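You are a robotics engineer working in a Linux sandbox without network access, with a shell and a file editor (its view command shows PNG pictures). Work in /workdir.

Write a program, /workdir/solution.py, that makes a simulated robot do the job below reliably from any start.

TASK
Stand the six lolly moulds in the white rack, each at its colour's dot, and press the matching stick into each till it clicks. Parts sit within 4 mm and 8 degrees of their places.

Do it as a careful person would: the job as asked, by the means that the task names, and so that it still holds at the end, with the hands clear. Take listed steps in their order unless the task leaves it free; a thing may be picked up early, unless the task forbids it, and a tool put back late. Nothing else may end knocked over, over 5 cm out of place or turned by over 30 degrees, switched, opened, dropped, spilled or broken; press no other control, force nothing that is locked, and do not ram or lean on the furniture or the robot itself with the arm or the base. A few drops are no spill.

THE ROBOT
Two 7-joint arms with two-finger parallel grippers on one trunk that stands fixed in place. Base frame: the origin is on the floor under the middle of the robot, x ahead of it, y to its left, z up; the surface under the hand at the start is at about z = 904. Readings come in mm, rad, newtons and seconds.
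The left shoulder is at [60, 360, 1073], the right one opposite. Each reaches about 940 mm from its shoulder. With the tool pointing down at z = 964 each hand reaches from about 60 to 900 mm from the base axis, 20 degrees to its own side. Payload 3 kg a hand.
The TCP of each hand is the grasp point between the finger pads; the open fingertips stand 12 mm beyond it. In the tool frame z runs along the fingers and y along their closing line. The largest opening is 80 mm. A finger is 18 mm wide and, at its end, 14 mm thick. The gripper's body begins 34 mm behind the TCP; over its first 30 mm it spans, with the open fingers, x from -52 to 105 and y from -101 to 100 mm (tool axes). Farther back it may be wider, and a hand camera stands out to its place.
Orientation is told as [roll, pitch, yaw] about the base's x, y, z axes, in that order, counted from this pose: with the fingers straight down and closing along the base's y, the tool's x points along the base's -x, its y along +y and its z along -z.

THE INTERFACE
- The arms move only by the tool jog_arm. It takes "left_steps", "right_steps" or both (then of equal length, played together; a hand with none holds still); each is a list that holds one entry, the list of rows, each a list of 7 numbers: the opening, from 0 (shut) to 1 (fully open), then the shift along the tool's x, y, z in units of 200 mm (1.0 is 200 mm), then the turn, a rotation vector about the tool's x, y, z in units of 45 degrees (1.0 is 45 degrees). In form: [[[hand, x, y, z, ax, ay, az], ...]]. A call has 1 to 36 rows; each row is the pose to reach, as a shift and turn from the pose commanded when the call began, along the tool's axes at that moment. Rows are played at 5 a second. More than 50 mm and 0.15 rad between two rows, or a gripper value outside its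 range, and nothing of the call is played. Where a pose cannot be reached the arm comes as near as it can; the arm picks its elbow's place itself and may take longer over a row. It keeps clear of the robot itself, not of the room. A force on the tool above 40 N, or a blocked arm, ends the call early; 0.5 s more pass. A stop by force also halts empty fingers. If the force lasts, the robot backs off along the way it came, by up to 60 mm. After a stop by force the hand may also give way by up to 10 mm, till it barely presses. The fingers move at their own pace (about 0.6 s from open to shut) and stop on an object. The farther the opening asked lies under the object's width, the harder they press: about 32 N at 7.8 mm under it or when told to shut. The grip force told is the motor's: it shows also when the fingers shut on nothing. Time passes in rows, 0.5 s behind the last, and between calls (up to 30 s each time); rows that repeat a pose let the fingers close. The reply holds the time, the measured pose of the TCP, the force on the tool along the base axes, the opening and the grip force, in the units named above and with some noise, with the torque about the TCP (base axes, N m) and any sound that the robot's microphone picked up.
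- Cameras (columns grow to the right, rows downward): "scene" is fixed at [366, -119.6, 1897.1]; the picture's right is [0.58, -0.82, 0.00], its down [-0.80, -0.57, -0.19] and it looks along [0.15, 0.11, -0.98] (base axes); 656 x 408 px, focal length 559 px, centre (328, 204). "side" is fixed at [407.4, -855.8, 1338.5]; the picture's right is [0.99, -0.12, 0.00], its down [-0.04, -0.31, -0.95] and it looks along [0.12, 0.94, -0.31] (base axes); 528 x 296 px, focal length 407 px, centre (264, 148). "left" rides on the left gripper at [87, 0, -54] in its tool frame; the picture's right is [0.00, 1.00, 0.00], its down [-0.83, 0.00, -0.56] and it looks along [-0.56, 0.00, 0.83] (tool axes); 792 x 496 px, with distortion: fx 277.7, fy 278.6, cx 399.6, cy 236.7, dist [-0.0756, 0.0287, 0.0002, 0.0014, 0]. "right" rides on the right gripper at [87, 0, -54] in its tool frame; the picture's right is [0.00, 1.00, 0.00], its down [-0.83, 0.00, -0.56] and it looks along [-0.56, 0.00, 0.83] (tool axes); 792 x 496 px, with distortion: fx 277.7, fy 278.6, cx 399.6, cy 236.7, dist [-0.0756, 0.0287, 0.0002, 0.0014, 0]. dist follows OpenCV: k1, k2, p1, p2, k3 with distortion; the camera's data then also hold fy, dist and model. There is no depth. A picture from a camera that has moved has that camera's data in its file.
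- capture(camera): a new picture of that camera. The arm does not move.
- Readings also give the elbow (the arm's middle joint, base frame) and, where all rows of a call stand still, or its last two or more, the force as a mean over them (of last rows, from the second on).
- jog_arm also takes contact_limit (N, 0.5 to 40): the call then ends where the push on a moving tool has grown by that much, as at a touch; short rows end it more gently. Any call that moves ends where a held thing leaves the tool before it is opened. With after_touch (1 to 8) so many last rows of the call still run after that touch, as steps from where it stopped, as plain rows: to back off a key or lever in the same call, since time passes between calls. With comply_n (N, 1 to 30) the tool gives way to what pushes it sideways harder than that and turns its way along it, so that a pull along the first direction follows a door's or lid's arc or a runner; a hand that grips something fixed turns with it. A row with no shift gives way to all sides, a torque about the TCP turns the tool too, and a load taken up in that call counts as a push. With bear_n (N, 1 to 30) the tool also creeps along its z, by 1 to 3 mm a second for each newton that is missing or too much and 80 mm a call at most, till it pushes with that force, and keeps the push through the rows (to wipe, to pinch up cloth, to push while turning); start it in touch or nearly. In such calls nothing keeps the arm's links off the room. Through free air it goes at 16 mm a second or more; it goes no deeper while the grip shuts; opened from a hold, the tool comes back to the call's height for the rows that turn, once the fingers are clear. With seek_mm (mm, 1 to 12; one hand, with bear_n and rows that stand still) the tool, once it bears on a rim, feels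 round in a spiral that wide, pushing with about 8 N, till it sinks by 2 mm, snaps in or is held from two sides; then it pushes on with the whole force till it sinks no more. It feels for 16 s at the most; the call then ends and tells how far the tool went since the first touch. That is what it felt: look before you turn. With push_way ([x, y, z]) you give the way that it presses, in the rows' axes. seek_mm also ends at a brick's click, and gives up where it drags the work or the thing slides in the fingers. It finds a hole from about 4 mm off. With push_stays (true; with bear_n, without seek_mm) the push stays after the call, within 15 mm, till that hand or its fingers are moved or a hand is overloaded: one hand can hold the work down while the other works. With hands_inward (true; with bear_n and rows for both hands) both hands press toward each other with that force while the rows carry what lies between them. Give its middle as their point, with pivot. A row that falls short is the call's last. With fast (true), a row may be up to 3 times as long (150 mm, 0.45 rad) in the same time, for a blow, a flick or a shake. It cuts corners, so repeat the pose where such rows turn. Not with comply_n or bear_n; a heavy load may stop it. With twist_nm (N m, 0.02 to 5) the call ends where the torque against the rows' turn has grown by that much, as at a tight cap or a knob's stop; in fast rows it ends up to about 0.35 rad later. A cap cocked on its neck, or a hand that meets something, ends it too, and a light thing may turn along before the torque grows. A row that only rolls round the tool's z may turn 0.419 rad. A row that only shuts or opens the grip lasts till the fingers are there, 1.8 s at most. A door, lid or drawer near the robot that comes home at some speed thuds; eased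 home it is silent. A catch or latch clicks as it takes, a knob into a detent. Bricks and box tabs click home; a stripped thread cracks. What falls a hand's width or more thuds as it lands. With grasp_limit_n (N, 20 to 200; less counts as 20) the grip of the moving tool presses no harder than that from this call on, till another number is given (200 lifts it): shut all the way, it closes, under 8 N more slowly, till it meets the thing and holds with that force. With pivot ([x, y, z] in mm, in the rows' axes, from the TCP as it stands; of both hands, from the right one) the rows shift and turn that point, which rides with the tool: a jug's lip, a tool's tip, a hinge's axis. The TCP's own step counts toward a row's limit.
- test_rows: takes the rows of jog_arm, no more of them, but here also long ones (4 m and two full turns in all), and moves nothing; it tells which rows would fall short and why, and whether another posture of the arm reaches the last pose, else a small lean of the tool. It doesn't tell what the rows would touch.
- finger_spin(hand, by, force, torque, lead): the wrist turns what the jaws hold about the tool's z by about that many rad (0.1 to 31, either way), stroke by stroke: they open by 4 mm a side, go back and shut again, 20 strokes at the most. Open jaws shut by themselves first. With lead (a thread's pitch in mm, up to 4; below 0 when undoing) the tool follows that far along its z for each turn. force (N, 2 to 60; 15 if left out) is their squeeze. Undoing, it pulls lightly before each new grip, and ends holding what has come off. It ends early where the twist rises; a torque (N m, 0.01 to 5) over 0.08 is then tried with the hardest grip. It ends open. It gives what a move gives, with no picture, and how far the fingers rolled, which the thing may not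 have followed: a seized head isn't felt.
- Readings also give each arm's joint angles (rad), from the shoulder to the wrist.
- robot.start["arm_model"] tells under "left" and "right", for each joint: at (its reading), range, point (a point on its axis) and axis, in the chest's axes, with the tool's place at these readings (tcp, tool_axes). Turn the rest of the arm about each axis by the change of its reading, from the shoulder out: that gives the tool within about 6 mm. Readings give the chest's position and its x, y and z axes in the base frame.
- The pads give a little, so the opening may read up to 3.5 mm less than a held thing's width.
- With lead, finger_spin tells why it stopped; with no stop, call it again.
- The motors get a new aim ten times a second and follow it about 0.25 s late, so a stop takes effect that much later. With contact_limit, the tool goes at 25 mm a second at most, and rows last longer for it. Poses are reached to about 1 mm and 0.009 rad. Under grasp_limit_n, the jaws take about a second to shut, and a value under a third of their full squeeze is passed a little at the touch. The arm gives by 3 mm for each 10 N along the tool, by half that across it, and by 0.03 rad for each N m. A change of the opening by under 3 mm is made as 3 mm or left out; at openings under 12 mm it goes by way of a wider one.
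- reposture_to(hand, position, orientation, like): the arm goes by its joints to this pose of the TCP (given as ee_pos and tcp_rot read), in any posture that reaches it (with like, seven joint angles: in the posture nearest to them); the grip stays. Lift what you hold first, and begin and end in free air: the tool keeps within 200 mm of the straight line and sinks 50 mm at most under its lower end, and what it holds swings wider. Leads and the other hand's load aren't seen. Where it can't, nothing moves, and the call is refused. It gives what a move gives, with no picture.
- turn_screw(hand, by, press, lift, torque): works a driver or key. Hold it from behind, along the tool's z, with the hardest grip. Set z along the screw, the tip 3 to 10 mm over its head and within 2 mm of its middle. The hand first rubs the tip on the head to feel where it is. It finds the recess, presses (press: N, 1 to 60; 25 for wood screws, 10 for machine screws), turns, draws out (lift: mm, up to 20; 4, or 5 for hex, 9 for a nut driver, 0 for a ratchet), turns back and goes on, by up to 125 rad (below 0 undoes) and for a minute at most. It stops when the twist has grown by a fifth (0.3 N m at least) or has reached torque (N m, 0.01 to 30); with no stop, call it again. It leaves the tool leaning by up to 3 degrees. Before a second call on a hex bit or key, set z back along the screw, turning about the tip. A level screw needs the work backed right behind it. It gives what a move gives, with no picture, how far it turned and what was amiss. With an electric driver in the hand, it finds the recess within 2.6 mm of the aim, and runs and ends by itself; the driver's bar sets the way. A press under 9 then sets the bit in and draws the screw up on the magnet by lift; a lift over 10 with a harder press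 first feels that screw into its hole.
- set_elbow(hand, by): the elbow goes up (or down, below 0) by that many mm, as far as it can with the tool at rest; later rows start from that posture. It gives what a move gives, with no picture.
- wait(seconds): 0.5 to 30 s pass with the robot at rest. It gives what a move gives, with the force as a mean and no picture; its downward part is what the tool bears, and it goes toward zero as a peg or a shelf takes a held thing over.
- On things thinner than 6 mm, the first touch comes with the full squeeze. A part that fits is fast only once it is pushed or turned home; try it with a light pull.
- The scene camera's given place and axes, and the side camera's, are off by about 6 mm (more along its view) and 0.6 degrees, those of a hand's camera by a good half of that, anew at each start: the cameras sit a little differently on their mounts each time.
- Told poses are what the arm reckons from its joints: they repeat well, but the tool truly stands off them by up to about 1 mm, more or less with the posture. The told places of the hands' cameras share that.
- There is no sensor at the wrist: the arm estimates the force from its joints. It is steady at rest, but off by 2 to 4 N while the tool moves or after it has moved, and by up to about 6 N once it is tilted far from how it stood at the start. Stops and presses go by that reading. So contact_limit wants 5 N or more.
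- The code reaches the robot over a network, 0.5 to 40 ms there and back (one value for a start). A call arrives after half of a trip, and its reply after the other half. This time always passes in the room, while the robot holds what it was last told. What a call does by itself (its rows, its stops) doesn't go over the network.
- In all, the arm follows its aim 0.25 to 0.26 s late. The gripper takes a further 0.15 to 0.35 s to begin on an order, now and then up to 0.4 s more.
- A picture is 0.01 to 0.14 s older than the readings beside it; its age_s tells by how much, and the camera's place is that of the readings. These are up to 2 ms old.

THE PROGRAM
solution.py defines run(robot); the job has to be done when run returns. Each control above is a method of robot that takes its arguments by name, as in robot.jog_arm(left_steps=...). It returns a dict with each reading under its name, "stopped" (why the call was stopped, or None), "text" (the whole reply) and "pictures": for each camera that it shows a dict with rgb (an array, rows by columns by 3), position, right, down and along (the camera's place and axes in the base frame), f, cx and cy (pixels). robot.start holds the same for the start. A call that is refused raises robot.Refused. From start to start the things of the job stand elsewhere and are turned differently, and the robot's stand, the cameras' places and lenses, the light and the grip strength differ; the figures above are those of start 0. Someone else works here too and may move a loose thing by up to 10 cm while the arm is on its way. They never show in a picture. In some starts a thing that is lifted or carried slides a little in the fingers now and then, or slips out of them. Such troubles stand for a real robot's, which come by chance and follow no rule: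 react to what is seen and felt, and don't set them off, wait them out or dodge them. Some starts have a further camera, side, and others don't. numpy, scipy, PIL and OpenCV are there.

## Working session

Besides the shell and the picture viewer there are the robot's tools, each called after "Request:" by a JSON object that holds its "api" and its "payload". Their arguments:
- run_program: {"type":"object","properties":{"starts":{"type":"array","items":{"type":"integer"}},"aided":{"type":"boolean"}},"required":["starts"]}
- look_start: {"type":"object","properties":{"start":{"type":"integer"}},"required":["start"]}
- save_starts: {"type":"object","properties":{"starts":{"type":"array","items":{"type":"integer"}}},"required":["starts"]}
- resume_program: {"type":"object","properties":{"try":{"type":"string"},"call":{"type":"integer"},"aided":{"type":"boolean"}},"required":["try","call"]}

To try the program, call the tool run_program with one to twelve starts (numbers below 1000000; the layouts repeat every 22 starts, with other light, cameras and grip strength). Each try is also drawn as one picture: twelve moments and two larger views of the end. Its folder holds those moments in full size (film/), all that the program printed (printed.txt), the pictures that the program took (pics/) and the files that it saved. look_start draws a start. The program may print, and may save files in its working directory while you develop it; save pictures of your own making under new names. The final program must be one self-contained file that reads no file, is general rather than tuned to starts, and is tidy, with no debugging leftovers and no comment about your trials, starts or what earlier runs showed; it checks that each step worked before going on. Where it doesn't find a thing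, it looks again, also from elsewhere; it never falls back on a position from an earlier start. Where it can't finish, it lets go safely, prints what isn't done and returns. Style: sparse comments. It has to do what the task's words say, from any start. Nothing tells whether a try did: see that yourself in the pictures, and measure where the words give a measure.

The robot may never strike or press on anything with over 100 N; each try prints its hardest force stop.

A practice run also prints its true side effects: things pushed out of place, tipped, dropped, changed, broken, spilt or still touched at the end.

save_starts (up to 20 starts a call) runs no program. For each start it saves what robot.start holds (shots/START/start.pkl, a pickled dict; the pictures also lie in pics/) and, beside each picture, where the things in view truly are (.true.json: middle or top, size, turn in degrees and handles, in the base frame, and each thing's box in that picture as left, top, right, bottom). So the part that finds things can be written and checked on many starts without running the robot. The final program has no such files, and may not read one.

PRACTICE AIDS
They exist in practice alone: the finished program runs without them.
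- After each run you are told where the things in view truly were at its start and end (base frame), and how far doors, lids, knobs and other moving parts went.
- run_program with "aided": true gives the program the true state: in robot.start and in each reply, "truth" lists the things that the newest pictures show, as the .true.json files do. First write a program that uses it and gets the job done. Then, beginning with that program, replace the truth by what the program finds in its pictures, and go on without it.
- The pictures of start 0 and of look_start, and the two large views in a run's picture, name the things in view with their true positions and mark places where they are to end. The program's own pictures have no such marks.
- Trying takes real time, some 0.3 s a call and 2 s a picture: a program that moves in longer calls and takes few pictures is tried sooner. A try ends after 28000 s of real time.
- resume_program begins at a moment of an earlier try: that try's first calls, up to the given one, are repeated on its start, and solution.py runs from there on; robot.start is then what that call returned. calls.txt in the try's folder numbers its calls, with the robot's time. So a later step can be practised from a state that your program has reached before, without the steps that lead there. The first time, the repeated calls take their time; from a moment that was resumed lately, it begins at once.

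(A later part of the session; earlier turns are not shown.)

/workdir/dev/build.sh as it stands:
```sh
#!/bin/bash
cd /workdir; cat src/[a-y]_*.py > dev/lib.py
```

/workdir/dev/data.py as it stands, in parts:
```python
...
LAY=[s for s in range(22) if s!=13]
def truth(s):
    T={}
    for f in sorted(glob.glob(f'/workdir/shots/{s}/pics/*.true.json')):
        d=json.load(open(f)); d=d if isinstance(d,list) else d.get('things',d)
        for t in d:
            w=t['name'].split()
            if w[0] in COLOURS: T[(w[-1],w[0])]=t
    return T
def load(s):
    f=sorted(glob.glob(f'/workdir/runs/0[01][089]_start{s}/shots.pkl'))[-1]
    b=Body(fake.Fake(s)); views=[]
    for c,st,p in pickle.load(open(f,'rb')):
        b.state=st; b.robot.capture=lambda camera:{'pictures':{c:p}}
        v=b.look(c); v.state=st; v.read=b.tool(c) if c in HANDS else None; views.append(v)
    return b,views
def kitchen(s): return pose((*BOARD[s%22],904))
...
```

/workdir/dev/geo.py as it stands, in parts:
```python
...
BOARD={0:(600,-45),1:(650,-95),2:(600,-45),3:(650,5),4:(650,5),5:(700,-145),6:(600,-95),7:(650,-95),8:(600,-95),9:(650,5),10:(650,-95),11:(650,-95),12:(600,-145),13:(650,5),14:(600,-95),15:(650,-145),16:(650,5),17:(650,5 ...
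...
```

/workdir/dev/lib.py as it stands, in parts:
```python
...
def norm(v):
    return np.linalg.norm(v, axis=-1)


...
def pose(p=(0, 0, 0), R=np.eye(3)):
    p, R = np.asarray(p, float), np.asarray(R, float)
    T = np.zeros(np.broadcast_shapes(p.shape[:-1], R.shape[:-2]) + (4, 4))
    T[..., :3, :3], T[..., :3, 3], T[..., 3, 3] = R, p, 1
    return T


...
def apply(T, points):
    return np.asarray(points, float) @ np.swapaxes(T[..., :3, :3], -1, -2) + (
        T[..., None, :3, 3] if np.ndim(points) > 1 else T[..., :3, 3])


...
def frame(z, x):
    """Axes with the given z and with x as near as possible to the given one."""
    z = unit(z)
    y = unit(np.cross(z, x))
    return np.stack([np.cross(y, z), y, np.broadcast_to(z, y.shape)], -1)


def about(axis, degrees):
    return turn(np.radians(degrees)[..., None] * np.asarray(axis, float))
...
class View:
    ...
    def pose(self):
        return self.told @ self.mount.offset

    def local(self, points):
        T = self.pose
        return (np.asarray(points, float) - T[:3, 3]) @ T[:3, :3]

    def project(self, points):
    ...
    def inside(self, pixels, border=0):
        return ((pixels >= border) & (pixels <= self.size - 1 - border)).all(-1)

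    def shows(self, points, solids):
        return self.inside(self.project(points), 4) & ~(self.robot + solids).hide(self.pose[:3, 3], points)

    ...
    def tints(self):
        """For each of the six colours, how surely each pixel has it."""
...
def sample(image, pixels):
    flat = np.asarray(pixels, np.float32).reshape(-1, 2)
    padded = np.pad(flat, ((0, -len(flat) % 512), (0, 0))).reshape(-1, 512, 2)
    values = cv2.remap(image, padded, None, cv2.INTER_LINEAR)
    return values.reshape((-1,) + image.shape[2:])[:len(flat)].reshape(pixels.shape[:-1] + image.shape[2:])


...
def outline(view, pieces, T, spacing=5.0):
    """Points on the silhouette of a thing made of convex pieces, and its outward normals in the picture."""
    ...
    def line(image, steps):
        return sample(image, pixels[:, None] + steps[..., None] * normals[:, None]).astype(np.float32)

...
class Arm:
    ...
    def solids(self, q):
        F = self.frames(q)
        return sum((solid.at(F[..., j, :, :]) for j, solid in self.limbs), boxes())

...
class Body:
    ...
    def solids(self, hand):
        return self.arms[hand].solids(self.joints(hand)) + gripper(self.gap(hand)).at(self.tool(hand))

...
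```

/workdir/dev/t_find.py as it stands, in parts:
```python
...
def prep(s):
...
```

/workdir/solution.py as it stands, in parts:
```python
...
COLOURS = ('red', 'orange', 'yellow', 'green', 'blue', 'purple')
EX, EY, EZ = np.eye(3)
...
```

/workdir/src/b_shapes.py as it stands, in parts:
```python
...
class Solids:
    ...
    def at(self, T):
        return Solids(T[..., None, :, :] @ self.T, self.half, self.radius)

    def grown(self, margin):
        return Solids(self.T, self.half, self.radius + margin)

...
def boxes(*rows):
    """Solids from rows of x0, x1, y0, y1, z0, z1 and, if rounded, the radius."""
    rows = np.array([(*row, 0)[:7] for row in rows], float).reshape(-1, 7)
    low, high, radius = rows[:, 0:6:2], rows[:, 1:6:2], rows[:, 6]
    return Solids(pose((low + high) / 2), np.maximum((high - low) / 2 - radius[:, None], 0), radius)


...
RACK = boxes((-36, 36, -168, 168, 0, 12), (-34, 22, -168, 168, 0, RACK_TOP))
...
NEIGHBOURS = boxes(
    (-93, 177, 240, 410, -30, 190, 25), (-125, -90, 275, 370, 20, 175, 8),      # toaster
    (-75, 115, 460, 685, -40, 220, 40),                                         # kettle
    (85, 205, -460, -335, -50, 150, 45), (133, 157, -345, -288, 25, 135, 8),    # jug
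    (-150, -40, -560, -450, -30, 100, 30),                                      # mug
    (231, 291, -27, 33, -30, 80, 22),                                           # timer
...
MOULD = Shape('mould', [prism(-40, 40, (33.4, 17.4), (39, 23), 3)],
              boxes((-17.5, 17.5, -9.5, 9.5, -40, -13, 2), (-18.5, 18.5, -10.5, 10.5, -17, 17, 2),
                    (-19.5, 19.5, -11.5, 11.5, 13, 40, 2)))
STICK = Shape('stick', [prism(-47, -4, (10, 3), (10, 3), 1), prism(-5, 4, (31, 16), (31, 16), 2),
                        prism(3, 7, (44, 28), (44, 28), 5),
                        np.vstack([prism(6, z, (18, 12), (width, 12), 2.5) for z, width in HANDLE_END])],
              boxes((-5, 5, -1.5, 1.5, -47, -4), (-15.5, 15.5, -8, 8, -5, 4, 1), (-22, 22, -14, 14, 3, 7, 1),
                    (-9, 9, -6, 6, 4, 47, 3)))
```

```bash
cd /workdir; cat src/d_arm.py src/e_motion.py dev/x_survey.py dev/fake.py dev/data.py dev/t_find.py
```

```text
# ---------------------------------------------------------------- arms

def to_swing(T):
    """A tool pose as position, lean (a level rotation vector) and yaw."""
    q = Rotation.from_matrix(T[..., :3, :3].reshape(-1, 3, 3) @ TOOL_DOWN).as_quat(canonical=True)
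    yaw = 2 * np.arctan2(q[:, 2], q[:, 3])
    lean = (Rotation.from_quat(q) * Rotation.from_rotvec(-yaw[:, None] * EZ)).as_rotvec()
    return np.concatenate([T[..., :3, 3], np.c_[lean[:, :2], yaw].reshape(T.shape[:-2] + (3,))], -1)


def from_swing(s):
    return pose(s[..., :3], turn(s[..., 3:] * (1, 1, 0)) @ turn(s[..., 3:] * EZ) @ TOOL_DOWN)


def limb(a, b, radius, side, width=0):
    half = np.array([width / 2, 0, norm(b - a) / 2])
    return Solids(pose((a + b + side * width) / 2, frame(b - a, side))[None], half[None], np.array([radius]))


class Arm:
    """An arm's kinematics; `track` moves the joints as little as possible, as the robot does."""

    def __init__(self, model, chest):
        self.at = np.array(model['at'])
        self.low, self.high = np.array(model['range']).T
        self.points = p = apply(chest, model['point'])
        self.axes = a = unit(model['axis']) @ chest[:3, :3].T
        self.tool = chest @ pose(model['tcp'], frame(model['tool_axes'][2], model['tool_axes'][0]))
        self.twists = np.zeros((7, 4, 4))
        self.twists[:, :3, :3], self.twists[:, :3, 3] = np.cross(np.eye(3), a[:, None]), np.cross(p, a)
        self.side = np.sign(p[0, 1])
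        flange, forearm = apply(self.tool, (0, 0, -207)), a[4] * np.sign(a[4] @ (p[3] - p[4]))
        self.limbs = ((2, limb(p[1], p[3], 68.0, a[3])), (4, limb(p[3], p[4], 62.0, a[5])),
                      (4, limb(p[4] + 170 * forearm, p[4], 48.0, -self.side * a[5], 82)),
                      (5, limb(p[4], flange, 52.0, a[5])),
                      (5, limb(flange, apply(self.tool, (0, 0, -245)), 48.0, a[5])))
        self.home = pose((330, 430 * self.side, COUNTER_HEIGHT + 290), TOOL_DOWN)
        self.rest = np.array([0, 0, 0, 2, 0, 1.4, 0])
        self.rest = self.reach(self.home[None], self.rest)[0][0]

    def frames(self, q):
        angle = (q - self.at)[..., None, None]
        F = np.eye(4) + np.sin(angle) * self.twists + (1 - np.cos(angle)) * (self.twists @ self.twists)
        for j in range(1, 7):
            F[..., j, :, :] = F[..., j - 1, :, :] @ F[..., j, :, :]
        return F

    def forward(self, q):
        return self.frames(q)[..., 6, :, :] @ self.tool

    def solids(self, q):
        F = self.frames(q)
        return sum((solid.at(F[..., j, :, :]) for j, solid in self.limbs), boxes())

    def step(self, q, goal):
        """The joints after one step toward the goal, and the error (mm) before it."""
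        F = self.frames(q)
        T = F[..., 6, :, :] @ self.tool
        axes = (F[..., :3, :3] @ self.axes[..., None])[..., 0]
        points = (F[..., :3, :3] @ self.points[..., None])[..., 0] + F[..., :3, 3]
        J = np.concatenate([np.cross(axes, T[..., None, :3, 3] - points) / 300, axes], -1)
        error = np.concatenate([(goal[..., :3, 3] - T[..., :3, 3]) / 300,
                                np.cross(T[..., :3, :3], goal[..., :3, :3], axis=-2).sum(-1) / 2], -1)
        change = J @ np.linalg.solve(np.swapaxes(J, -1, -2) @ J + 1e-3 * np.eye(6), error[..., None])
        return q + np.clip(change[..., 0], -0.5, 0.5), 300 * norm(error)

    def track(self, q, poses):
        """Joints and their strain along ways of poses (way, step, 4, 4)."""
        q, joints, misses = np.broadcast_to(q, poses.shape[:-3] + (7,)), [], []
        for k in range(poses.shape[-3]):
            for _ in range(3):
                q, miss = self.step(q, poses[..., k, :, :])
            joints.append(q)
            misses.append(miss)
        joints = np.stack(joints, -2)
        return joints, np.where(np.stack(misses, -1) < 3, self.strain(joints), np.inf)

    def strain(self, q):
        """Zero well inside the joints' ranges, infinite at their ends and with the arm stretched."""
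        room = np.minimum(q - self.low, self.high - q) - 0.08
        room[..., 3] = np.minimum(room[..., 3], q[..., 3] - 0.62)
        return np.where(room.min(-1) > 0, (np.maximum(1 - room / 0.45, 0) ** 2).sum(-1), np.inf)

    def swing(self, T):
        """The swing of a pose, with the yaw that keeps the last joint in its range."""
        s = to_swing(T)
        out = s[..., :2] - self.points[0, :2]
        middle = np.arctan2(out[..., 1], out[..., 0]) - (
            self.low[6] + self.high[6]) / 2 * np.sign(self.axes[6] @ self.tool[:3, 2])
        s[..., 5] = middle + (s[..., 5] - middle + np.pi) % (2 * np.pi) - np.pi
        return s

    def reach(self, goals, q):
        """Joints and strain at each goal, going there directly from the posture q."""
        start, end = self.swing(self.forward(q)), self.swing(goals)
        for s in np.linspace(0, 1, 8)[1:]:
            q = self.step(np.broadcast_to(q, (len(goals), 7)), from_swing(start + s * (end - start)))[0]
        q, strain = self.track(q, goals[:, None])
        return q[:, 0], strain[:, 0]
# ---------------------------------------------------------------- moving

class Trouble(Exception):
    """A step that did not work out."""


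def effort(swings):
    """Rows needed between neighbouring swings at full speed."""
    steps = np.diff(swings, axis=-2)
    return np.maximum(norm(steps[..., :3]) / 44, norm(steps[..., 3:]) / 0.13)


def curve(controls, t):
    t = np.asarray(t)[:, None]
    return np.hstack([(1 - t) ** 3, 3 * t * (1 - t) ** 2, 3 * t * t * (1 - t), t ** 3]) @ controls


def paced(swings, speed):
    """Poses for the rows along a way, starting and ending gently."""
    along = np.r_[0, np.cumsum(effort(swings) / speed + 1e-9)]
    count = int(np.ceil(along[-1] + 1.3))
    steps = np.minimum(1, 0.36 * np.minimum(np.arange(count) + 1, count - np.arange(count)) + 0.02)
    marks = np.cumsum(steps) / steps.sum() * along[-1]
    return from_swing(np.column_stack([np.interp(marks, along, column) for column in swings.T]))


class Body:
    """The robot's arms and cameras."""

    def __init__(self, robot):
        self.robot, self.state = robot, robot.start
        self.mounts = {name: Mount() for name in HANDS + ('scene', 'side')}
        chest = pose(self.state['chest position'], frame(self.state['chest axes'][2], self.state['chest axes'][0]))
        self.arms = {hand: Arm(self.state['arm_model'][hand], chest) for hand in HANDS}
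        self.opening = dict.fromkeys(HANDS, 80.0)
        self.random = np.random.default_rng(0)

    def tool(self, hand):
        R = Rotation.from_euler('xyz', self.state[hand + '_tcp_rot']).as_matrix() @ TOOL_DOWN
        return pose(self.state[hand + '_ee_pos'], R)

    def joints(self, hand):
        return np.array(self.state[hand + '_joint angles'])

    def gap(self, hand):
        return float(self.state[hand + '_finger_gap'])

    def solids(self, hand):
        return self.arms[hand].solids(self.joints(hand)) + gripper(self.gap(hand)).at(self.tool(hand))

    def view(self, camera, picture):
        robot = sum((self.solids(hand) for hand in HANDS if hand != camera), boxes())
        return View(camera, picture, self.mounts[camera], robot, self.gap(camera) if camera in HANDS else 0)

    def look(self, camera):
        return self.view(camera, self.robot.capture(camera=camera)['pictures'][camera])

    def play(self, hand, poses, opening=None, **options):
        """Go through the poses; returns why the move stopped early, if it did."""
        if opening is not None:
            self.opening[hand] = float(np.clip(opening, 0, 80))
        for rows in np.array_split(poses, -(-len(poses) // 36)):
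            steps = inv(self.tool(hand)) @ rows
            rows = np.c_[np.full(len(rows), self.opening[hand] / 80), steps[:, :3, 3] / 200,
                         rotvec(steps[:, :3, :3]) / (np.pi / 4)]
            self.state = self.robot.jog_arm(**{hand + '_steps': [rows.tolist()]}, **options)
            if self.state['stopped']:
                return self.state['stopped']
        return None

    def slide(self, hand, goal, speed=0.5, **options):
        way = to_swing(blend(self.tool(hand), goal, np.linspace(0, 1, 12)))
        way[:, 5] = np.unwrap(way[:, 5])
        return self.play(hand, paced(way, speed), **options)

    def grip(self, hand, opening):
        self.play(hand, self.tool(hand)[None], opening)

    def route(self, hand, q, goal, carried, world):
        """A free, smooth way from the posture q to the goal: its swings and the joints at its end."""
        arm = self.arms[hand]
        start, end = arm.swing(arm.forward(q)), arm.swing(goal)
        for count, spread in ((40, 1.0), (160, 1.8)):
            ends = np.tile(end, (count, 1))
            ends[count * 3 // 4:, 5] -= 2 * np.pi * np.sign(end[5] - start[5]) * (abs(end[5] - start[5]) > 1.5)
            controls = start + np.linspace(0, 1, 4)[:, None] * (ends - start)[:, None]
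            inner, chance = controls[1:, 1:3], self.random.random((6, count - 1, 2))
            inner[..., :3] += (np.stack([start, end])[:, :3] - inner[..., :3]) * chance[0, ..., None]
            inner[..., 3:] += (np.stack([start, end])[:, 3:] - inner[..., 3:]) * (chance[1, ..., None] * 2 - 1)
            inner[..., 0] -= 150 * spread * chance[2] ** 2
            inner[..., 1] += 50 * spread * (chance[3] - chance[4])
            inner[..., 2] += 110 * spread * (chance[5] - 0.1)
            length = effort(curve(controls, np.linspace(0, 1, 20))).sum(-1)
            swings = curve(controls, np.linspace(0, 1, int(np.clip(2 * length[0], 12, 60))))
            poses = from_swing(swings)
            joints, strain = arm.track(q, poses)
            strain[:, :2] = np.minimum(strain[:, :2], 2)
            cost = length + 4 * strain.max(1) + 4 * strain[:, -1]
            good = np.isfinite(cost)
            if good.any():
                room = np.minimum(carried.at(poses[good]).clearance(world, 30),
                                  arm.solids(joints[good]).clearance(world, 30))
                least = np.minimum(8, np.minimum(room[:, 0], np.maximum(room[:, -1], 3)) - 1)
                cost[good] += np.where(room.min(1) > least, 25 * ((1 - room / 30) ** 2).mean(1)
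                                       + 25 * (1 - room.min(1) / 30), np.inf)
                best = cost.argmin()
                if np.isfinite(cost[best]):
                    return curve(controls[best], np.linspace(0, 1, 80)), joints[best, -1]
        return None

    def travel(self, hand, goal, carried, world, speed=1.0, opening=None):
        way = self.route(hand, self.joints(hand), goal, carried, world)
        if way is None:
            raise Trouble('no free way for the %s hand' % hand)
        stopped = self.play(hand, paced(way[0], speed), opening)
        distance, angle = apart(self.tool(hand), goal)
        if stopped or distance > 8 or angle > 0.06:
            raise Trouble('the %s hand did not arrive: %s' % (hand, stopped))
import pickle,time
SURVEY=[(60,148,212,0,0,-1.57),(95,90,205,0,0,0),(-25,105,215,0,0,0.95),(-190,130,250,0,0.3,0)]
def survey_goal(b,hand,K,row,world):
    arm=b.arms[hand]; s=np.array(row,float)*(1,arm.side,1,arm.side,1,arm.side)
    T=K@from_swing(s)
    back=unit((arm.points[0]-T[:3,3])*(1,1,0))
    G=np.array([shifted(T,back*d) for d in range(0,200,15)])
    q,c=arm.reach(G,arm.rest)
    ok=(c<0.8)&(np.minimum(gripper(80).at(G).clearance(world,20),arm.solids(q).clearance(world,20))>8)
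    return G[ok.argmax()],ok.argmax()
def run(robot):
    b=Body(robot); shots=[]
    views=[View(n,p,b.errors) for n,p in robot.start['pictures'].items()]
    rack=find_rack(views,904); K=rack@inv(RACK_ON_BOARD)
    world=(NEIGHBOURS+HOLDERS+SURFACES+boxes((-380,260,-340,340,0,115))).at(K)
    def snap(c):
        r=robot.capture(camera=c); shots.append((c,{k:v for k,v in b.state.items() if k not in('pictures','text','arm_model')},dict(r['pictures'][c])))
    t0=time.time()
    b.travel('right',b.arms['right'].home,gripper(80),world+b.solids('left'))
    for hand,other in (HANDS,HANDS[::-1]):
        for row in (SURVEY if hand=='left' else SURVEY[::-1]):
            G,k=survey_goal(b,hand,K,row,world+b.solids(other))
            try: b.travel(hand,G,gripper(80),world+b.solids(other)); snap(hand)
            except Trouble as e: print(row,e)
        if hand=='left':
            b.travel(hand,b.arms[hand].home,gripper(80),world+b.solids(other)); snap('scene')
    print(b.state['time'],round(time.time()-t0),time.strftime('%H:%M:%S'))
    pickle.dump(shots,open('shots.pkl','wb'))
"""Kinematic stand-in for the robot (no physics)."""
import sys,pickle,numpy as np
sys.path.insert(0,'/workdir/dev')
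import lib as L
from scipy.spatial.transform import Rotation
class Fake:
    class Refused(Exception): pass
    def __init__(s,n):
        s.start=pickle.load(open(f'/workdir/shots/{n}/start.pkl','rb')); s.state=dict(s.start)
        chest=L.pose(s.start['chest position'],np.transpose(s.start['chest axes']))
        s.arms={h:L.Arm(s.start['arm_model'][h],chest) for h in L.HANDS}
        s.q={h:np.array(s.start[h+'_joint angles']) for h in L.HANDS}; s.t=0; s.calls=0
    def jog_arm(s,left_steps=None,right_steps=None,**kw):
        for h,rows in (('left',left_steps),('right',right_steps)):
            if rows is None: continue
            rows=np.array(rows[0]); assert 1<=len(rows)<=36
            a=s.arms[h]; T0=a.forward(s.q[h])
            P=T0@L.pose(rows[:,1:4]*200,L.turn(rows[:,4:]*np.pi/4))
            PP=np.concatenate([T0[None],P]); d,w=L.apart(PP[:-1],PP[1:]); assert d.max()<50 and w.max()<.15,(d,w)
            fine=np.concatenate([L.blend(A,B,[.5,1]) for A,B in zip(PP[:-1],PP[1:])])
            q,c=a.track(s.q[h],fine); s.q[h]=q[-1]; T=a.forward(q[-1])
            s.state[h+'_ee_pos']=T[:3,3].tolist(); s.state[h+'_tcp_rot']=Rotation.from_matrix(T[:3,:3]@L.TOOL_DOWN).as_euler('xyz').tolist()
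            s.state[h+'_joint angles']=q[-1].tolist(); s.state[h+'_finger_gap']=rows[-1,0]*80
            s.t+=len(rows)*.2+.5; s.calls+=1
        s.state['time']=s.t; s.state['stopped']=None
        return dict(s.state)
    def capture(s,camera): return {'pictures':{camera:s.start['pictures'][camera]}}
import sys,glob,json,pickle,time; sys.path.insert(0,'/workdir/dev')
from lib import *
from geo import BOARD,start,tile
import fake
LAY=[s for s in range(22) if s!=13]
def truth(s):
    T={}
    for f in sorted(glob.glob(f'/workdir/shots/{s}/pics/*.true.json')):
        d=json.load(open(f)); d=d if isinstance(d,list) else d.get('things',d)
        for t in d:
            w=t['name'].split()
            if w[0] in COLOURS: T[(w[-1],w[0])]=t
    return T
def load(s):
    f=sorted(glob.glob(f'/workdir/runs/0[01][089]_start{s}/shots.pkl'))[-1]
    b=Body(fake.Fake(s)); views=[]
    for c,st,p in pickle.load(open(f,'rb')):
        b.state=st; b.robot.capture=lambda camera:{'pictures':{c:p}}
        v=b.look(c); v.state=st; v.read=b.tool(c) if c in HANDS else None; views.append(v)
    return b,views
def kitchen(s): return pose((*BOARD[s%22],904))
def wire(im,view,S,col,k=1,o=(0,0)):
    for T,h,r in zip(S.T,S.half,S.radius):
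        c=np.array(list(itertools.product((-1,1),repeat=3)))*h
        P=apply(T,(c[:,None]+unit(np.random.default_rng(0).normal(size=(200,3)))*r).reshape(-1,3))
        if (view.local(P)[:,2]<10).any(): continue
        cv2.polylines(im,[cv2.convexHull(np.round((view.project(P)-o+.5)*k-.5).astype(np.int32))],True,col,1)
import sys; sys.path.insert(0,'/workdir/dev')
from data import *
from t_cal import draw
np.set_printoptions(linewidth=200,suppress=True,precision=1)
cal=pickle.load(open('/tmp/cal.pkl','rb'))
def prep(s):
    b,V=load(s); R,off=cal[s]
    for n in off: b.mounts[n].offset=off[n]
    K=R@inv(RACK_ON_BOARD); S=(NEIGHBOURS+HOLDERS).at(K)+RACK.at(R)
    for n in ('left','right','scene'):
        w=[]
        for v in V:
            if v.name==n:
                P=apply(R,[[x,y,52.5] for x in (-28,-20) for y in (-108,-54,0,54,108)]); P=P[v.shows(P,S)]
                if len(P): w+=list(sample(v.rgb,v.project(P)))
        if w: w=np.median(w,0); b.mounts[n].white=w/w.mean()
    return b,V,R,K,S
if __name__=='__main__':
  res={}
  for s in map(int,sys.argv[1:]):
    b,V,R,K,S=prep(s); TR=truth(s); t=time.time()
    P=(grid(np.arange(-400,290,4.),np.arange(-400,400,4.),np.arange(3,145,4.))+np.round(K[:3,3])).reshape(-1,3)
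    clouds=colour_clouds(V,S,P); t1=time.time()-t
    for c in range(6):
        for heap in lumps(*clouds[c],4):
            out=[search(sh,c,heap,4,V,S) for sh in (MOULD,STICK)]
            k=int(out[1][1]>out[0][1]); T=out[k][0]; tr=TR[(('mould','stick')[k],COLOURS[c])]
            tilt=np.degrees(np.arccos(T[2,2])); yaw=np.degrees(np.arctan2(T[1,0],T[0,0]))
            print(s,COLOURS[c],len(heap[0]),'%.0f'%(heap[1]-.45).sum(),'%.2f %.2f'%(out[0][1],out[1][1]),T[:3,3]-tr['centre'],'tilt %.0f/%d yaw %.0f'%(tilt,tr['tilt'],(yaw-tr['yaw']+90)%180-90))
    print('time',t1,time.time()-t)
```

View /workdir/start0/pics/000_scene.png

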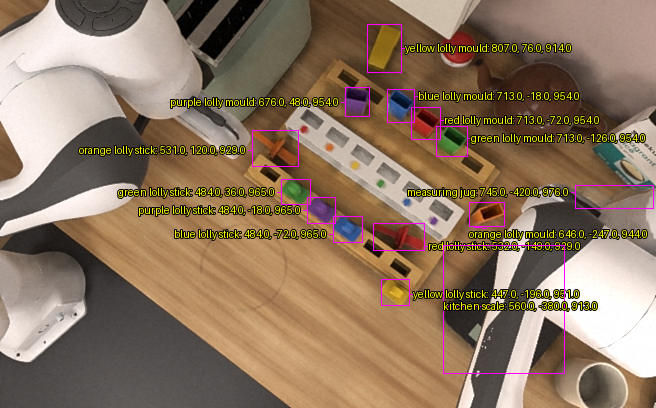

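```bash
cd /workdir; python3 - <<'E'
import sys; sys.path.insert(0,'dev')
from data import *
print(json.dumps(json.load(open('shots/0/pics/000_scene.true.json')))[:1500])
for s in range(22):
    T=truth(s); K=kitchen(s)
    print(s,BOARD[s],len(T))
    for k,t in T.items():
        c=np.array(t['centre'])-K[:3,3]
        inh=(abs(c[0]-113)<6 and k[0]=='mould' or abs(c[0]+116)<6 and k[0]=='stick') and t['tilt']<8
        if not inh: print('   ',k[0][0],k[1][:3],np.round(c).astype(int).tolist(),t['tilt'],t['yaw'],end=';')
    print()
E
cat dev/t_cal.py; ls runs
```

```text
{"time_s": 0.0, "things": [{"name": "red lolly mould", "centre": [713.0, -72.0, 954.0], "size": [39.0, 23.0, 80.0], "yaw": -90.0, "tilt": 0, "foot_top_z": [914.0, 994.0], "box": [411, 107, 440, 139]}, {"name": "orange lolly mould", "centre": [646.0, -247.0, 944.0], "size": [39.0, 23.0, 80.0], "yaw": 146.0, "tilt": 0, "foot_top_z": [904.0, 984.0], "box": [469, 202, 504, 226]}, {"name": "yellow lolly mould", "centre": [807.0, 76.0, 914.0], "size": [39.0, 23.0, 80.0], "yaw": 103.0, "tilt": 88, "foot_top_z": [901.0, 927.0], "box": [367, 24, 401, 72]}, {"name": "green lolly mould", "centre": [713.0, -126.0, 954.0], "size": [39.0, 23.0, 80.0], "yaw": -90.0, "tilt": 0, "foot_top_z": [914.0, 994.0], "box": [436, 126, 467, 156]}, {"name": "blue lolly mould", "centre": [713.0, -18.0, 954.0], "size": [39.0, 23.0, 80.0], "yaw": -90.0, "tilt": 0, "foot_top_z": [914.0, 994.0], "box": [387, 89, 414, 122]}, {"name": "purple lolly mould", "centre": [676.0, 48.0, 954.0], "size": [39.0, 23.0, 80.0], "yaw": -66.0, "tilt": 0, "foot_top_z": [914.0, 994.0], "box": [345, 87, 369, 116]}, {"name": "red lolly stick", "centre": [532.0, -149.0, 929.0], "size": [44.0, 28.0, 94.0], "yaw": 15.0, "tilt": 102, "foot_top_z": [906.0, 952.0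], "box": [373, 223, 424, 250]}, {"name": "orange lolly stick", "centre": [531.0, 120.0, 929.0], "size": [44.0, 28.0, 94.0], "yaw": 1.0, "tilt": 102, "foot_top_z": [906.0, 952.0], "box": [252, 130, 298, 166]}, {"name": "yellow lolly stick", "centre": [447.0, -196.0, 951.0], "s
0 (600, -45) 12
    m ora [46, -202, 40] 0 146.0;    m yel [207, 121, 10] 88 103.0;    m pur [76, 93, 50] 0 -66.0;    s red [-68, -104, 25] 102 15.0;    s ora [-69, 165, 25] 102 1.0;    s yel [-153, -151, 47] 1 -90.0;
1 (650, -95) 12
    m ora [120, -241, 10] 88 -1.0;    m yel [180, 209, 10] 88 -42.0;    m pur [73, 94, 50] 0 -79.0;    s ora [-112, 216, 23] 111 -159.0;
2 (600, -45) 12
    s red [-75, -81, 25] 102 -174.0;    s ora [-78, 168, 25] 102 -123.0;    s yel [-159, -151, 47] 1 -165.0;    s gre [-72, 82, 25] 102 176.0;
3 (650, 5) 12
    m ora [61, -212, 40] 0 -10.0;    s ora [-241, 264, 15] 102 132.0;
4 (650, 5) 12
    m ora [92, -252, 10] 88 -155.0;    m yel [222, 142, 10] 88 108.0;    m blu [68, 21, 50] 0 76.0;    m pur [76, 80, 50] 0 -113.0;    s red [-67, -96, 25] 102 -15.0;    s ora [-259, 208, 15] 102 114.0;    s yel [-155, -188, 47] 1 22.0;
5 (700, -145) 12
    m ora [141, -242, 18] 88 -86.0;    m yel [178, 223, 10] 88 150.0;    m pur [207, 85, 18] 88 177.0;    s red [-68, -88, 25] 102 179.0;    s ora [-183, 217, 15] 102 128.0;
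6 (600, -95) 12
    s ora [-70, 123, 25] 102 -151.0;    s yel [-179, -228, 15] 102 -26.0;    s gre [-71, 56, 25] 102 -167.0;
7 (650, -95) 12
    m yel [77, 206, 44] 26 -50.0;    s red [-297, -93, 15] 102 -92.0;    s ora [-75, 164, 25] 102 -6.0;    s yel [-87, -202, 15] 102 -37.0;    s gre [-69, 78, 25] 102 -8.0;
8 (600, -95) 12
    m red [71, -21, 50] 0 85.0;    m ora [79, -135, 50] 0 -105.0;    m yel [68, 137, 50] 0 -92.0;    s ora [-90, 203, 15] 102 -150.0;    s yel [-159, -167, 47] 1 -178.0;
9 (650, 5) 12
    m ora [119, -235, 10] 88 -161.0;    m gre [74, -81, 50] 0 89.0;    s red [-64, -123, 25] 102 -13.0;    s ora [-79, 184, 25] 102 54.0;    s yel [-206, -137, 15] 102 -81.0;    s gre [-278, 140, 23] 111 129.0;
10 (650, -95) 12
    m yel [74, 200, 40] 0 177.0;    s ora [-122, 211, 15] 102 108.0;    s yel [-109, -223, 20] 79 179.0;    s gre [-300, 2, 15] 102 6.0;
11 (650, -95) 12
    m yel [186, 152, 10] 88 -92.0;    m pur [197, 75, 10] 88 103.0;    s ora [-217, 92, 15] 102 17.0;
12 (600, -145) 12
    m ora [129, -239, 18] 88 94.0;    m gre [68, -119, 50] 0 -90.0;    s ora [-136, 245, 23] 111 141.0;    s yel [-106, -217, 23] 81 -93.0;
13 (650, 5) 12
    m yel [108, 210, 43] 21 38.0;
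14 (600, -95) 12
    m gre [69, -102, 50] 0 -77.0;    s yel [-109, -197, 47] 1 97.0;    s gre [-73, 75, 25] 102 -175.0;
15 (650, -145) 12
    m yel [151, 199, 40] 0 85.0;    s ora [-68, 111, 25] 102 166.0;    s yel [-110, -217, 20] 80 178.0;
16 (650, 5) 12
    m yel [109, 208, 43] 28 90.0;    m pur [209, 86, 10] 88 -87.0;    s red [-77, -79, 25] 102 13.0;    s ora [-227, 223, 15] 102 59.0;    s yel [-73, -211, 19] 82 -163.0;    s blu [-69, 2, 25] 102 13.0;
17 (650, 5) 12
    m ora [121, -212, 40] 0 148.0;    m yel [183, 173, 10] 88 98.0;    m pur [69, 42, 50] 0 -92.0;    s ora [-23, 216, 15] 102 71.0;    s yel [-156, -182, 47] 1 -106.0;    s gre [-271, 207, 15] 102 85.0;
18 (650, -95) 12
    m ora [23, -198, 40] 0 -179.0;    s red [-70, -79, 25] 102 -162.0;    s ora [-129, 196, 47] 1 -141.0;
19 (700, -95) 12
    m red [73, -11, 50] 0 77.0;    m ora [116, -245, 10] 88 -159.0;    m yel [121, 213, 39] 27 -7.0;    s ora [-105, 198, 47] 1 -52.0;    s yel [-90, -207, 20] 106 -90.0;    s gre [-71, 102, 25] 102 173.0;
20 (650, -45) 12
    m ora [124, -245, 10] 88 169.0;    m gre [79, -115, 50] 0 -83.0;    s ora [-150, 140, 47] 1 87.0;    s yel [-190, -301, 23] 111 70.0;    s blu [-311, 29, 15] 102 48.0;    s pur [-64, 1, 25] 102 -12.0;
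21 (600, -45) 12
    m ora [99, -246, 10] 88 -175.0;    m yel [154, 96, 40] 0 -108.0;    s ora [-221, 305, 23] 111 -42.0;    s yel [-328, -175, 23] 111 -156.0;
import sys; sys.path.insert(0,'/workdir/dev')
from data import *
np.set_printoptions(linewidth=200,suppress=True,precision=1)
def draw(v,found,k=2):
    im=cv2.resize(v.rgb[...,::-1],None,fx=k,fy=k,interpolation=cv2.INTER_CUBIC)
    for e in found:
        if e.view is v:
            for p,o,w in zip(v.project(e.points),e.offsets,e.weights):
                cv2.circle(im,tuple(np.round((p+.5)*k-.5).astype(int)),1,(255,0,0) if w<.3 else (0,255,0) if abs(o)<.7 else (0,0,255) if o>0 else (0,255,255),-1)
    return im
if __name__=='__main__':
  out={}
  for s in LAY:
    b,V=load(s); st=start(s); b.state=st; t=time.time()
    r0=find_rack([b.view(n,p) for n,p in st['pictures'].items()],904)
    R=calibrate(V,r0,(NEIGHBOURS+HOLDERS).at(r0@inv(RACK_ON_BOARD))); F=calibrate.found
    D=inv(kitchen(s)@RACK_ON_BOARD)@R
    o=np.concatenate([e.offsets[e.weights>.5] for e in F])
    f=lambda h:np.r_[b.mounts[h].offset[:3,3],1e3*rotvec(b.mounts[h].offset[:3,:3])]
    print(s,D[:3,3],round(rotvec(D[:3,:3])[2]*1000,1),'med %.2f n %d t %.1f'%(np.median(np.abs(o)),len(o),time.time()-t),f('left'),f('right'),f('scene'))
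    out[s]=(R,{n:m.offset for n,m in b.mounts.items()})
    if s==10: cv2.imwrite('v/a.png',cv2.resize(tile([draw(V[i],F) for i in (0,1,4,6)],2),None,fx=.6,fy=.6,interpolation=cv2.INTER_AREA))
  pickle.dump(out,open('/tmp/cal.pkl','wb'))
003_start13
004_start13
005_start10
006_start10
007_start5
008_start0
008_start1
008_start2
008_start3
008_start4
008_start5
009_start10
009_start11
009_start12
009_start2
009_start6
009_start7
009_start8
009_start9
010_start14
010_start15
010_start16
010_start17
010_start18
010_start19
010_start20
010_start21
```

```bash
cd /workdir; bash dev/build.sh; ls /tmp/cal.pkl || python3 dev/t_cal.py >/dev/null; export OMP_NUM_THREADS=1 OPENBLAS_NUM_THREADS=1
python3 dev/t_find.py 1 2 3 4 5 6 7 8 9 11 > /tmp/f1.txt & python3 dev/t_find.py 12 14 15 16 17 18 19 20 21 0 10 > /tmp/f2.txt; wait
cat /tmp/f1.txt /tmp/f2.txt | python3 -c "
import sys,re
import numpy as np
good=[];n=0
for l in sys.stdin:
    if l.startswith('time'): continue
    m=re.match(r'(\d+) (\w+) (\d+) (\d+) ([\d.]+) ([\d.]+) \[(.*)\] tilt (\d+)/(\d+) yaw (-?\d+)',l)
    a,b=float(m[5]),float(m[6]); d=np.array(m[7].split(),float); 
    ok=np.linalg.norm(d)<2.6 and abs(int(m[8])-int(m[9]))<=3 and abs(int(m[10]))<=4
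    if ok: good.append((max(a,b),min(a,b),a>b,*d))
    elif max(a,b)>0.38 or np.linalg.norm(d)<25: print(l,end='')
g=np.array(good); print(len(g),np.sort(g[:,0])[:12],np.sort(g[:,1])[-8:]); 
for k in (0,1): print(g[g[:,2]==k][:,3:].mean(0),g[g[:,2]==k][:,3:].std(0))
"; grep time /tmp/f1.txt | head -3
```

```text
/tmp/cal.pkl
1 red 487 89 0.29 0.51 [380.6  83.6  -9.5] tilt 45/0 yaw 82
1 orange 393 100 0.19 0.30 [-16.7  -5.  -13.7] tilt 164/111 yaw -9
1 purple 1489 448 0.54 0.30 [ 2.6  0.3 -0.5] tilt 4/0 yaw 1
2 red 837 186 0.36 0.40 [333.7  91.   38.5] tilt 135/102 yaw 88
4 red 544 100 0.33 0.39 [328.4 107.2  35.2] tilt 47/102 yaw -66
4 orange 158 38 0.13 0.15 [-2.2 -2.1  4.3] tilt 98/102 yaw -12
4 purple 1284 386 0.59 0.29 [ 2.7  1.  -1.2] tilt 4/0 yaw -1
5 orange 2112 605 0.79 0.35 [ 0.2 -1.1 -1.2] tilt 89/88 yaw 70
5 purple 1159 376 0.60 0.24 [ 2.2  0.4 -1.2] tilt 89/88 yaw 52
7 orange 1387 385 0.65 0.27 [ 0.9 -0.3 -2.6] tilt 1/0 yaw 0
9 orange 1768 528 0.64 0.19 [ 2.  -1.9 -0.2] tilt 90/88 yaw 1
9 green 1413 461 0.53 0.25 [ 3.2 -1.5 -0.8] tilt 5/0 yaw -2
9 green 421 122 0.16 0.52 [ 1.5 -2.   1. ] tilt 112/111 yaw 1
11 yellow 1903 572 0.47 0.27 [ 3.6 -1.6  4.2] tilt 86/88 yaw 3
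12 orange 1687 514 0.72 0.40 [ 0.6  0.2 -0.5] tilt 88/88 yaw 66
12 orange 763 218 0.27 0.78 [ 0.6 -0.2 -0.7] tilt 111/111 yaw 5
14 green 1379 449 0.50 0.25 [ 1.9  1.  -2.4] tilt 4/0 yaw 3
17 yellow 1434 463 0.51 0.26 [3.2 0.6 8.5] tilt 87/88 yaw -1
18 orange 1331 374 0.57 0.29 [-0.7  0.8 -3.8] tilt 3/0 yaw -1
18 yellow 319 75 0.26 0.51 [ 0.7  1.1 -1.6] tilt 4/0 yaw -2
20 yellow 805 189 0.30 0.68 [-0.4  1.7  1.2] tilt 113/111 yaw 6
20 green 1507 478 0.55 0.29 [ 1.8 -0.7 -0.6] tilt 4/0 yaw -0
21 yellow 559 125 0.23 0.68 [0.6 0.8 0.4] tilt 111/111 yaw 10
0 red 417 81 0.46 0.38 [179.   37.2 -11.8] tilt 56/0 yaw 18
0 orange 120 31 0.44 0.23 [-154.6  104.   -26.3] tilt 107/0 yaw 87
10 red 677 101 0.36 0.40 [376.2  93.3   0.7] tilt 136/0 yaw 3
229 [0.52 0.54 0.55 0.57 0.57 0.57 0.57 0.58 0.58 0.58 0.58 0.58] [0.38 0.38 0.39 0.39 0.39 0.4  0.4  0.42]
[-0.12478632 -0.12991453  0.4034188 ] [0.50092325 0.71948046 0.58161749]
[ 0.61964286 -0.02678571 -0.53482143] [0.55787212 0.61817446 0.60661676]
time 1.881723403930664 6.970921277999878
time 1.761526346206665 7.771655797958374
time 1.8095653057098389 7.51035213470459
```

```bash
cd /workdir; cat > dev/t_show.py <<'E'
import sys; sys.path.insert(0,'/workdir/dev')
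from t_find import *
def crops(V,P,r=45,k=3,colour=None,T=None,shape=None,n=9):
    out=[];o2=[]
    for v in V[:n]:
        c=v.project(np.array(P)); 
        if not v.inside(c,-10) or v.local(P)[2]<20: continue
        rr=int(np.clip(70*v.focal[0]/norm(v.local(P)),25,150)); k=135/rr
        M=np.array([[k,0,-(c[0]-rr)*k],[0,k,-(c[1]-rr)*k]])
        im=cv2.warpAffine(np.ascontiguousarray(v.rgb[...,::-1]),M,(270,270),flags=cv2.INTER_CUBIC)
        if T is not None:
            p,_=outline(v,shape.pieces,T,3)
            for q in v.project(p): cv2.circle(im,tuple(np.round(M[:,:2]@q+M[:,2]).astype(int)),0,(255,255,255),-1)
        out.append(im)
        if colour is not None: o2.append(cv2.cvtColor((cv2.warpAffine(v.tints[colour],M,(270,270))*255).astype(np.uint8),cv2.COLOR_GRAY2BGR))
    return out,o2
if __name__=='__main__':
    rows=[]
    for a in sys.argv[1:]:
        s,kind,col=a.split(','); s=int(s); b,V,R,K,S=prep(s); tr=truth(s)[(kind,col)]
        a,m=crops(V,tr['centre'],colour=COLOURS.index(col))
        pad=lambda l:np.hstack((l+[np.zeros((270,270,3),np.uint8)]*7)[:7])
        rows+=[pad(a),pad(m)]
    cv2.imwrite('v/a.png',cv2.resize(np.vstack(rows),None,fx=.8,fy=.8,interpolation=cv2.INTER_AREA))
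E
python3 dev/t_show.py 1,stick,orange 4,stick,orange 18,stick,yellow
```

```text
(no output)
```

View /workdir/v/a.png

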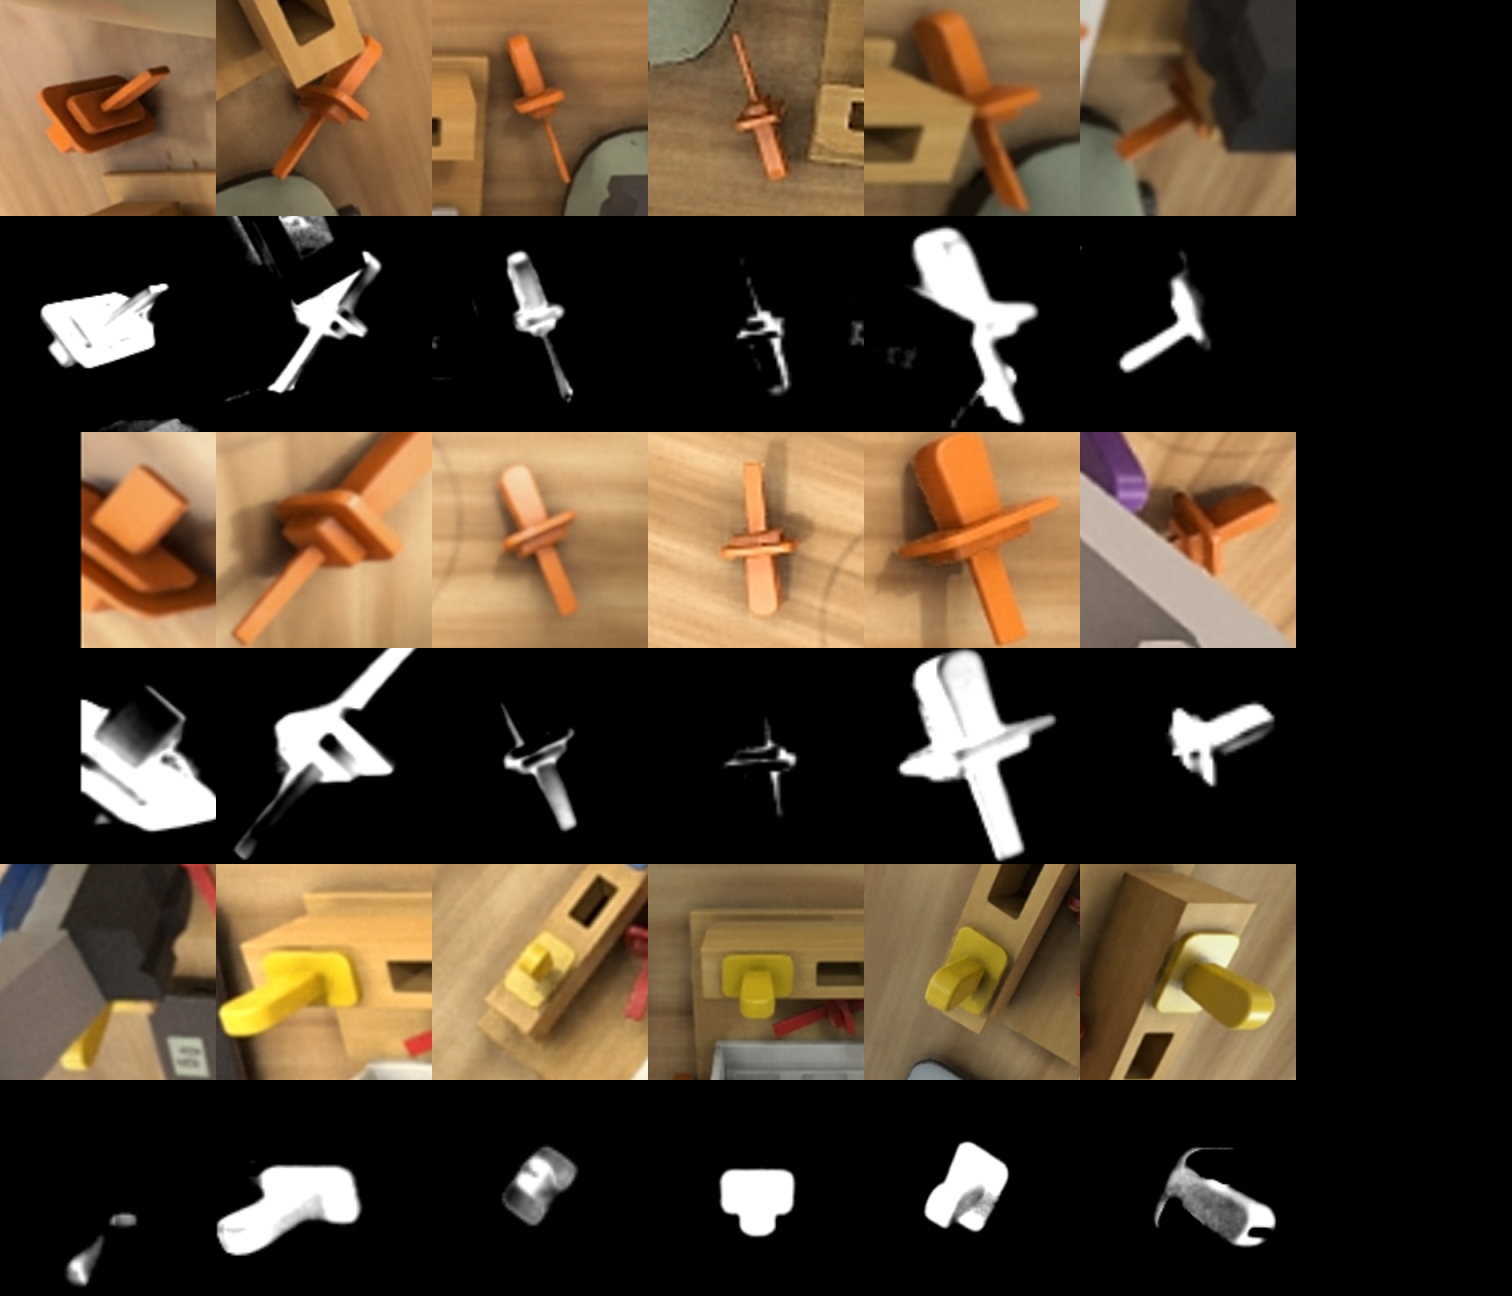

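```bash
cd /workdir; cat > dev/t_truth.py <<'E'
"""Fit all parts starting from the true centre; saves /workdir/dev/poses.pkl"""
import sys; sys.path.insert(0,'/workdir/dev')
from t_find import *
def init(kind,tr,V,S,c):
    sh=MOULD if kind=='mould' else STICK; best=None
    t=np.radians(tr['tilt'])
    C=[]
    if tr['tilt']<5: C=[pose(tr['centre'],about(EZ,np.array(tr['yaw'])))]
    else:
        for az in np.arange(0,360,15):
            z=np.array([np.sin(t)*np.cos(np.radians(az)),np.sin(t)*np.sin(np.radians(az)),np.cos(t)])
            for roll in ((0,90) if tr['tilt']>60 else (0,45,90,135)):
                C.append(pose(tr['centre'],frame(z,np.cross(EZ,z))@about(EZ,np.array(roll))))
    sp=np.array([.3,.3,.3,.1,.1,.1])
    r=[fit(sh,c,T,V,S,sp,reaches=(5,2)) for T in C]
    r.sort(key=lambda x:-x[1])
    return max((fit(sh,c,T,V,S,np.array([.3,.3,.3,.1,.1,.1]),reaches=(4,2,2)) for T,_ in r[:2]),key=lambda x:x[1]) if tr['tilt']>=5 else (C[0],r[0][1])
if __name__=='__main__':
    out={}
    for s in map(int,sys.argv[2:]):
        b,V,R,K,S=prep(s)
        for (kind,col),tr in truth(s).items():
            T,a=init(kind,tr,V,S,COLOURS.index(col)); T[:3,3]=tr['centre']; out[s,kind,col]=T
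            if a<.45 or abs(np.degrees(np.arccos(T[2,2]))-tr['tilt'])>3: print(s,kind,col,round(a,2),np.degrees(np.arccos(T[2,2])),tr['tilt'])
    pickle.dump(out,open(sys.argv[1],'wb'))
E
export OMP_NUM_THREADS=1 OPENBLAS_NUM_THREADS=1
python3 dev/t_truth.py /tmp/p1.pkl 1 2 3 4 5 6 7 8 9 11 & python3 dev/t_truth.py /tmp/p2.pkl 12 14 15 16 17 18 19 20 21 0 10; wait
python3 -c "
import pickle
a=pickle.load(open('/tmp/p1.pkl','rb'));a.update(pickle.load(open('/tmp/p2.pkl','rb')));pickle.dump(a,open('dev/poses.pkl','wb'));print(len(a))"; python3 -c "import matplotlib; print(matplotlib.__version__)"
```

```text
4 stick orange 0.44 101.46127634275824 102
17 mould yellow 0.44 88.4067908057304 88
21 mould yellow 0.36 0.0 0
252/workdir/dev/t_truth.py:24: RuntimeWarning: invalid value encountered in arccos
  if a<.45 or abs(np.degrees(np.arccos(T[2,2]))-tr['tilt'])>3: print(s,kind,col,round(a,2),np.degrees(np.arccos(T[2,2])),tr['tilt'])
Traceback (most recent call last):
  File "<string>", line 1, in <module>
    import matplotlib; print(matplotlib.__version__)
    ^^^^^^^^^^^^^^^^^
ModuleNotFoundError: No module named 'matplotlib'
```

```bash
cd /workdir; cat > dev/t_col.py <<'E'
import sys; sys.path.insert(0,'/workdir/dev')
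from t_find import *
P=pickle.load(open('dev/poses.pkl','rb')); rng=np.random.default_rng(0); D=[]
for s in LAY:
    b,V,R,K,S=prep(s)
    parts={k[1:]:T for k,T in P.items() if k[0]==s}
    sol={k:(MOULD if k[0]=='mould' else STICK).solids.at(T) for k,T in parts.items()}
    allp=sum(sol.values(),boxes())
    for iv,v in enumerate(V):
        rgb=cv2.GaussianBlur(v.rgb.astype(np.float32),(0,0),.7)
        def add(pts,lab,hid):
            pts=pts[v.shows(pts,hid)]
            pts=pts[v.local(pts)[:,2]>10]
            if len(pts): D.append((s,iv,v.name,lab,sample(rgb,v.project(pts)),v.mount.white))
        for k,T in parts.items():
            if k[0]=='mould': q=rng.uniform((-14,-6,-37),(14,6,37),(150,3))
            else: q=np.r_[rng.uniform((-5,-3,9),(5,3,42),(80,3)),rng.uniform((-18,-10,5),(18,10,5),(40,3))]
            add(apply(T,q),k[1],S.grown(2)+sum((x for j,x in sol.items() if j!=k),boxes()).grown(2))
        add(apply(K,rng.uniform((-350,-230,.5),(220,230,.5),(600,3))),'counter',S.grown(3)+allp.grown(3)+boxes((-142,142,-187,187,1,12)).at(K))
        add(apply(K,rng.uniform((-138,-183,10.5),(138,183,10.5),(600,3))),'board',S.grown(3)+allp.grown(3))
        add(apply(K,np.r_[rng.uniform((-130,-165,30),(-102,165,60),(300,3)),rng.uniform((98,-165,20),(128,165,27),(200,3))]),'holder',(NEIGHBOURS.at(K)+RACK.at(R)).grown(3)+allp.grown(3))
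pickle.dump(D,open('/tmp/col.pkl','wb'))
E
python3 dev/t_col.py; cat > dev/t_col2.py <<'E'
import pickle,numpy as np,cv2
D=pickle.load(open('/tmp/col.pkl','rb'))
def hsv(rgb): return cv2.cvtColor(rgb[None].astype(np.float32),cv2.COLOR_RGB2HSV)[0]
wood={}
for s,iv,n,lab,rgb,w in D:
    if lab=='counter': wood.setdefault((s,n),[]).append(hsv(rgb/w))
wood={k:np.median(np.vstack(v),0) for k,v in wood.items()}
W=np.array(list(wood.values())); print(np.percentile(W,[0,5,50,95,100],axis=0))
ims=[]
for rel in (0,1):
  row=[]
  for labs in (('red','orange','yellow'),('counter','board','holder')):
    H=[]
    for L in labs:
        x=np.vstack([(hsv(rgb/w)-rel*(wood[s,n]-np.median(W,0))*(1,0,0))*(1,(np.median(W,0)[1]/wood[s,n][1])**(rel*.5),1) for s,iv,n,lab,rgb,w in D if lab==L])
        h=np.histogram2d(x[:,1],(x[:,0]+180)%360-180,bins=(np.linspace(0,1,101),np.linspace(-20,80,151)))[0]
        H.append(np.clip(np.log1p(h/len(x)*3e4)/6,0,1))
    im=cv2.resize((np.stack(H[::-1],-1)[::-1]*255).astype(np.uint8),(750,500),interpolation=cv2.INTER_NEAREST)
    for h in range(-10,80,10): cv2.line(im,(int((h+20)*7.5),0),(int((h+20)*7.5),500),(90,90,90)); cv2.putText(im,str(h),(int((h+20)*7.5),495),0,.4,(255,255,255))
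    for q in range(1,10): cv2.line(im,(0,q*50),(750,q*50),(90,90,90)); cv2.putText(im,'%.1f'%(1-q/10),(0,q*50),0,.4,(255,255,255))
    row.append(im)
  ims.append(np.hstack(row))
cv2.imwrite('v/a.png',np.vstack(ims))
E
python3 dev/t_col2.py
```

```text
[[ 31.62264633   0.38200727 116.37989807]
 [ 32.14022522   0.39134896 136.33225861]
 [ 32.97454453   0.40912953 163.83816528]
 [ 33.65502396   0.42308968 200.62949982]
 [ 34.37200165   0.43356395 223.76942444]]
```

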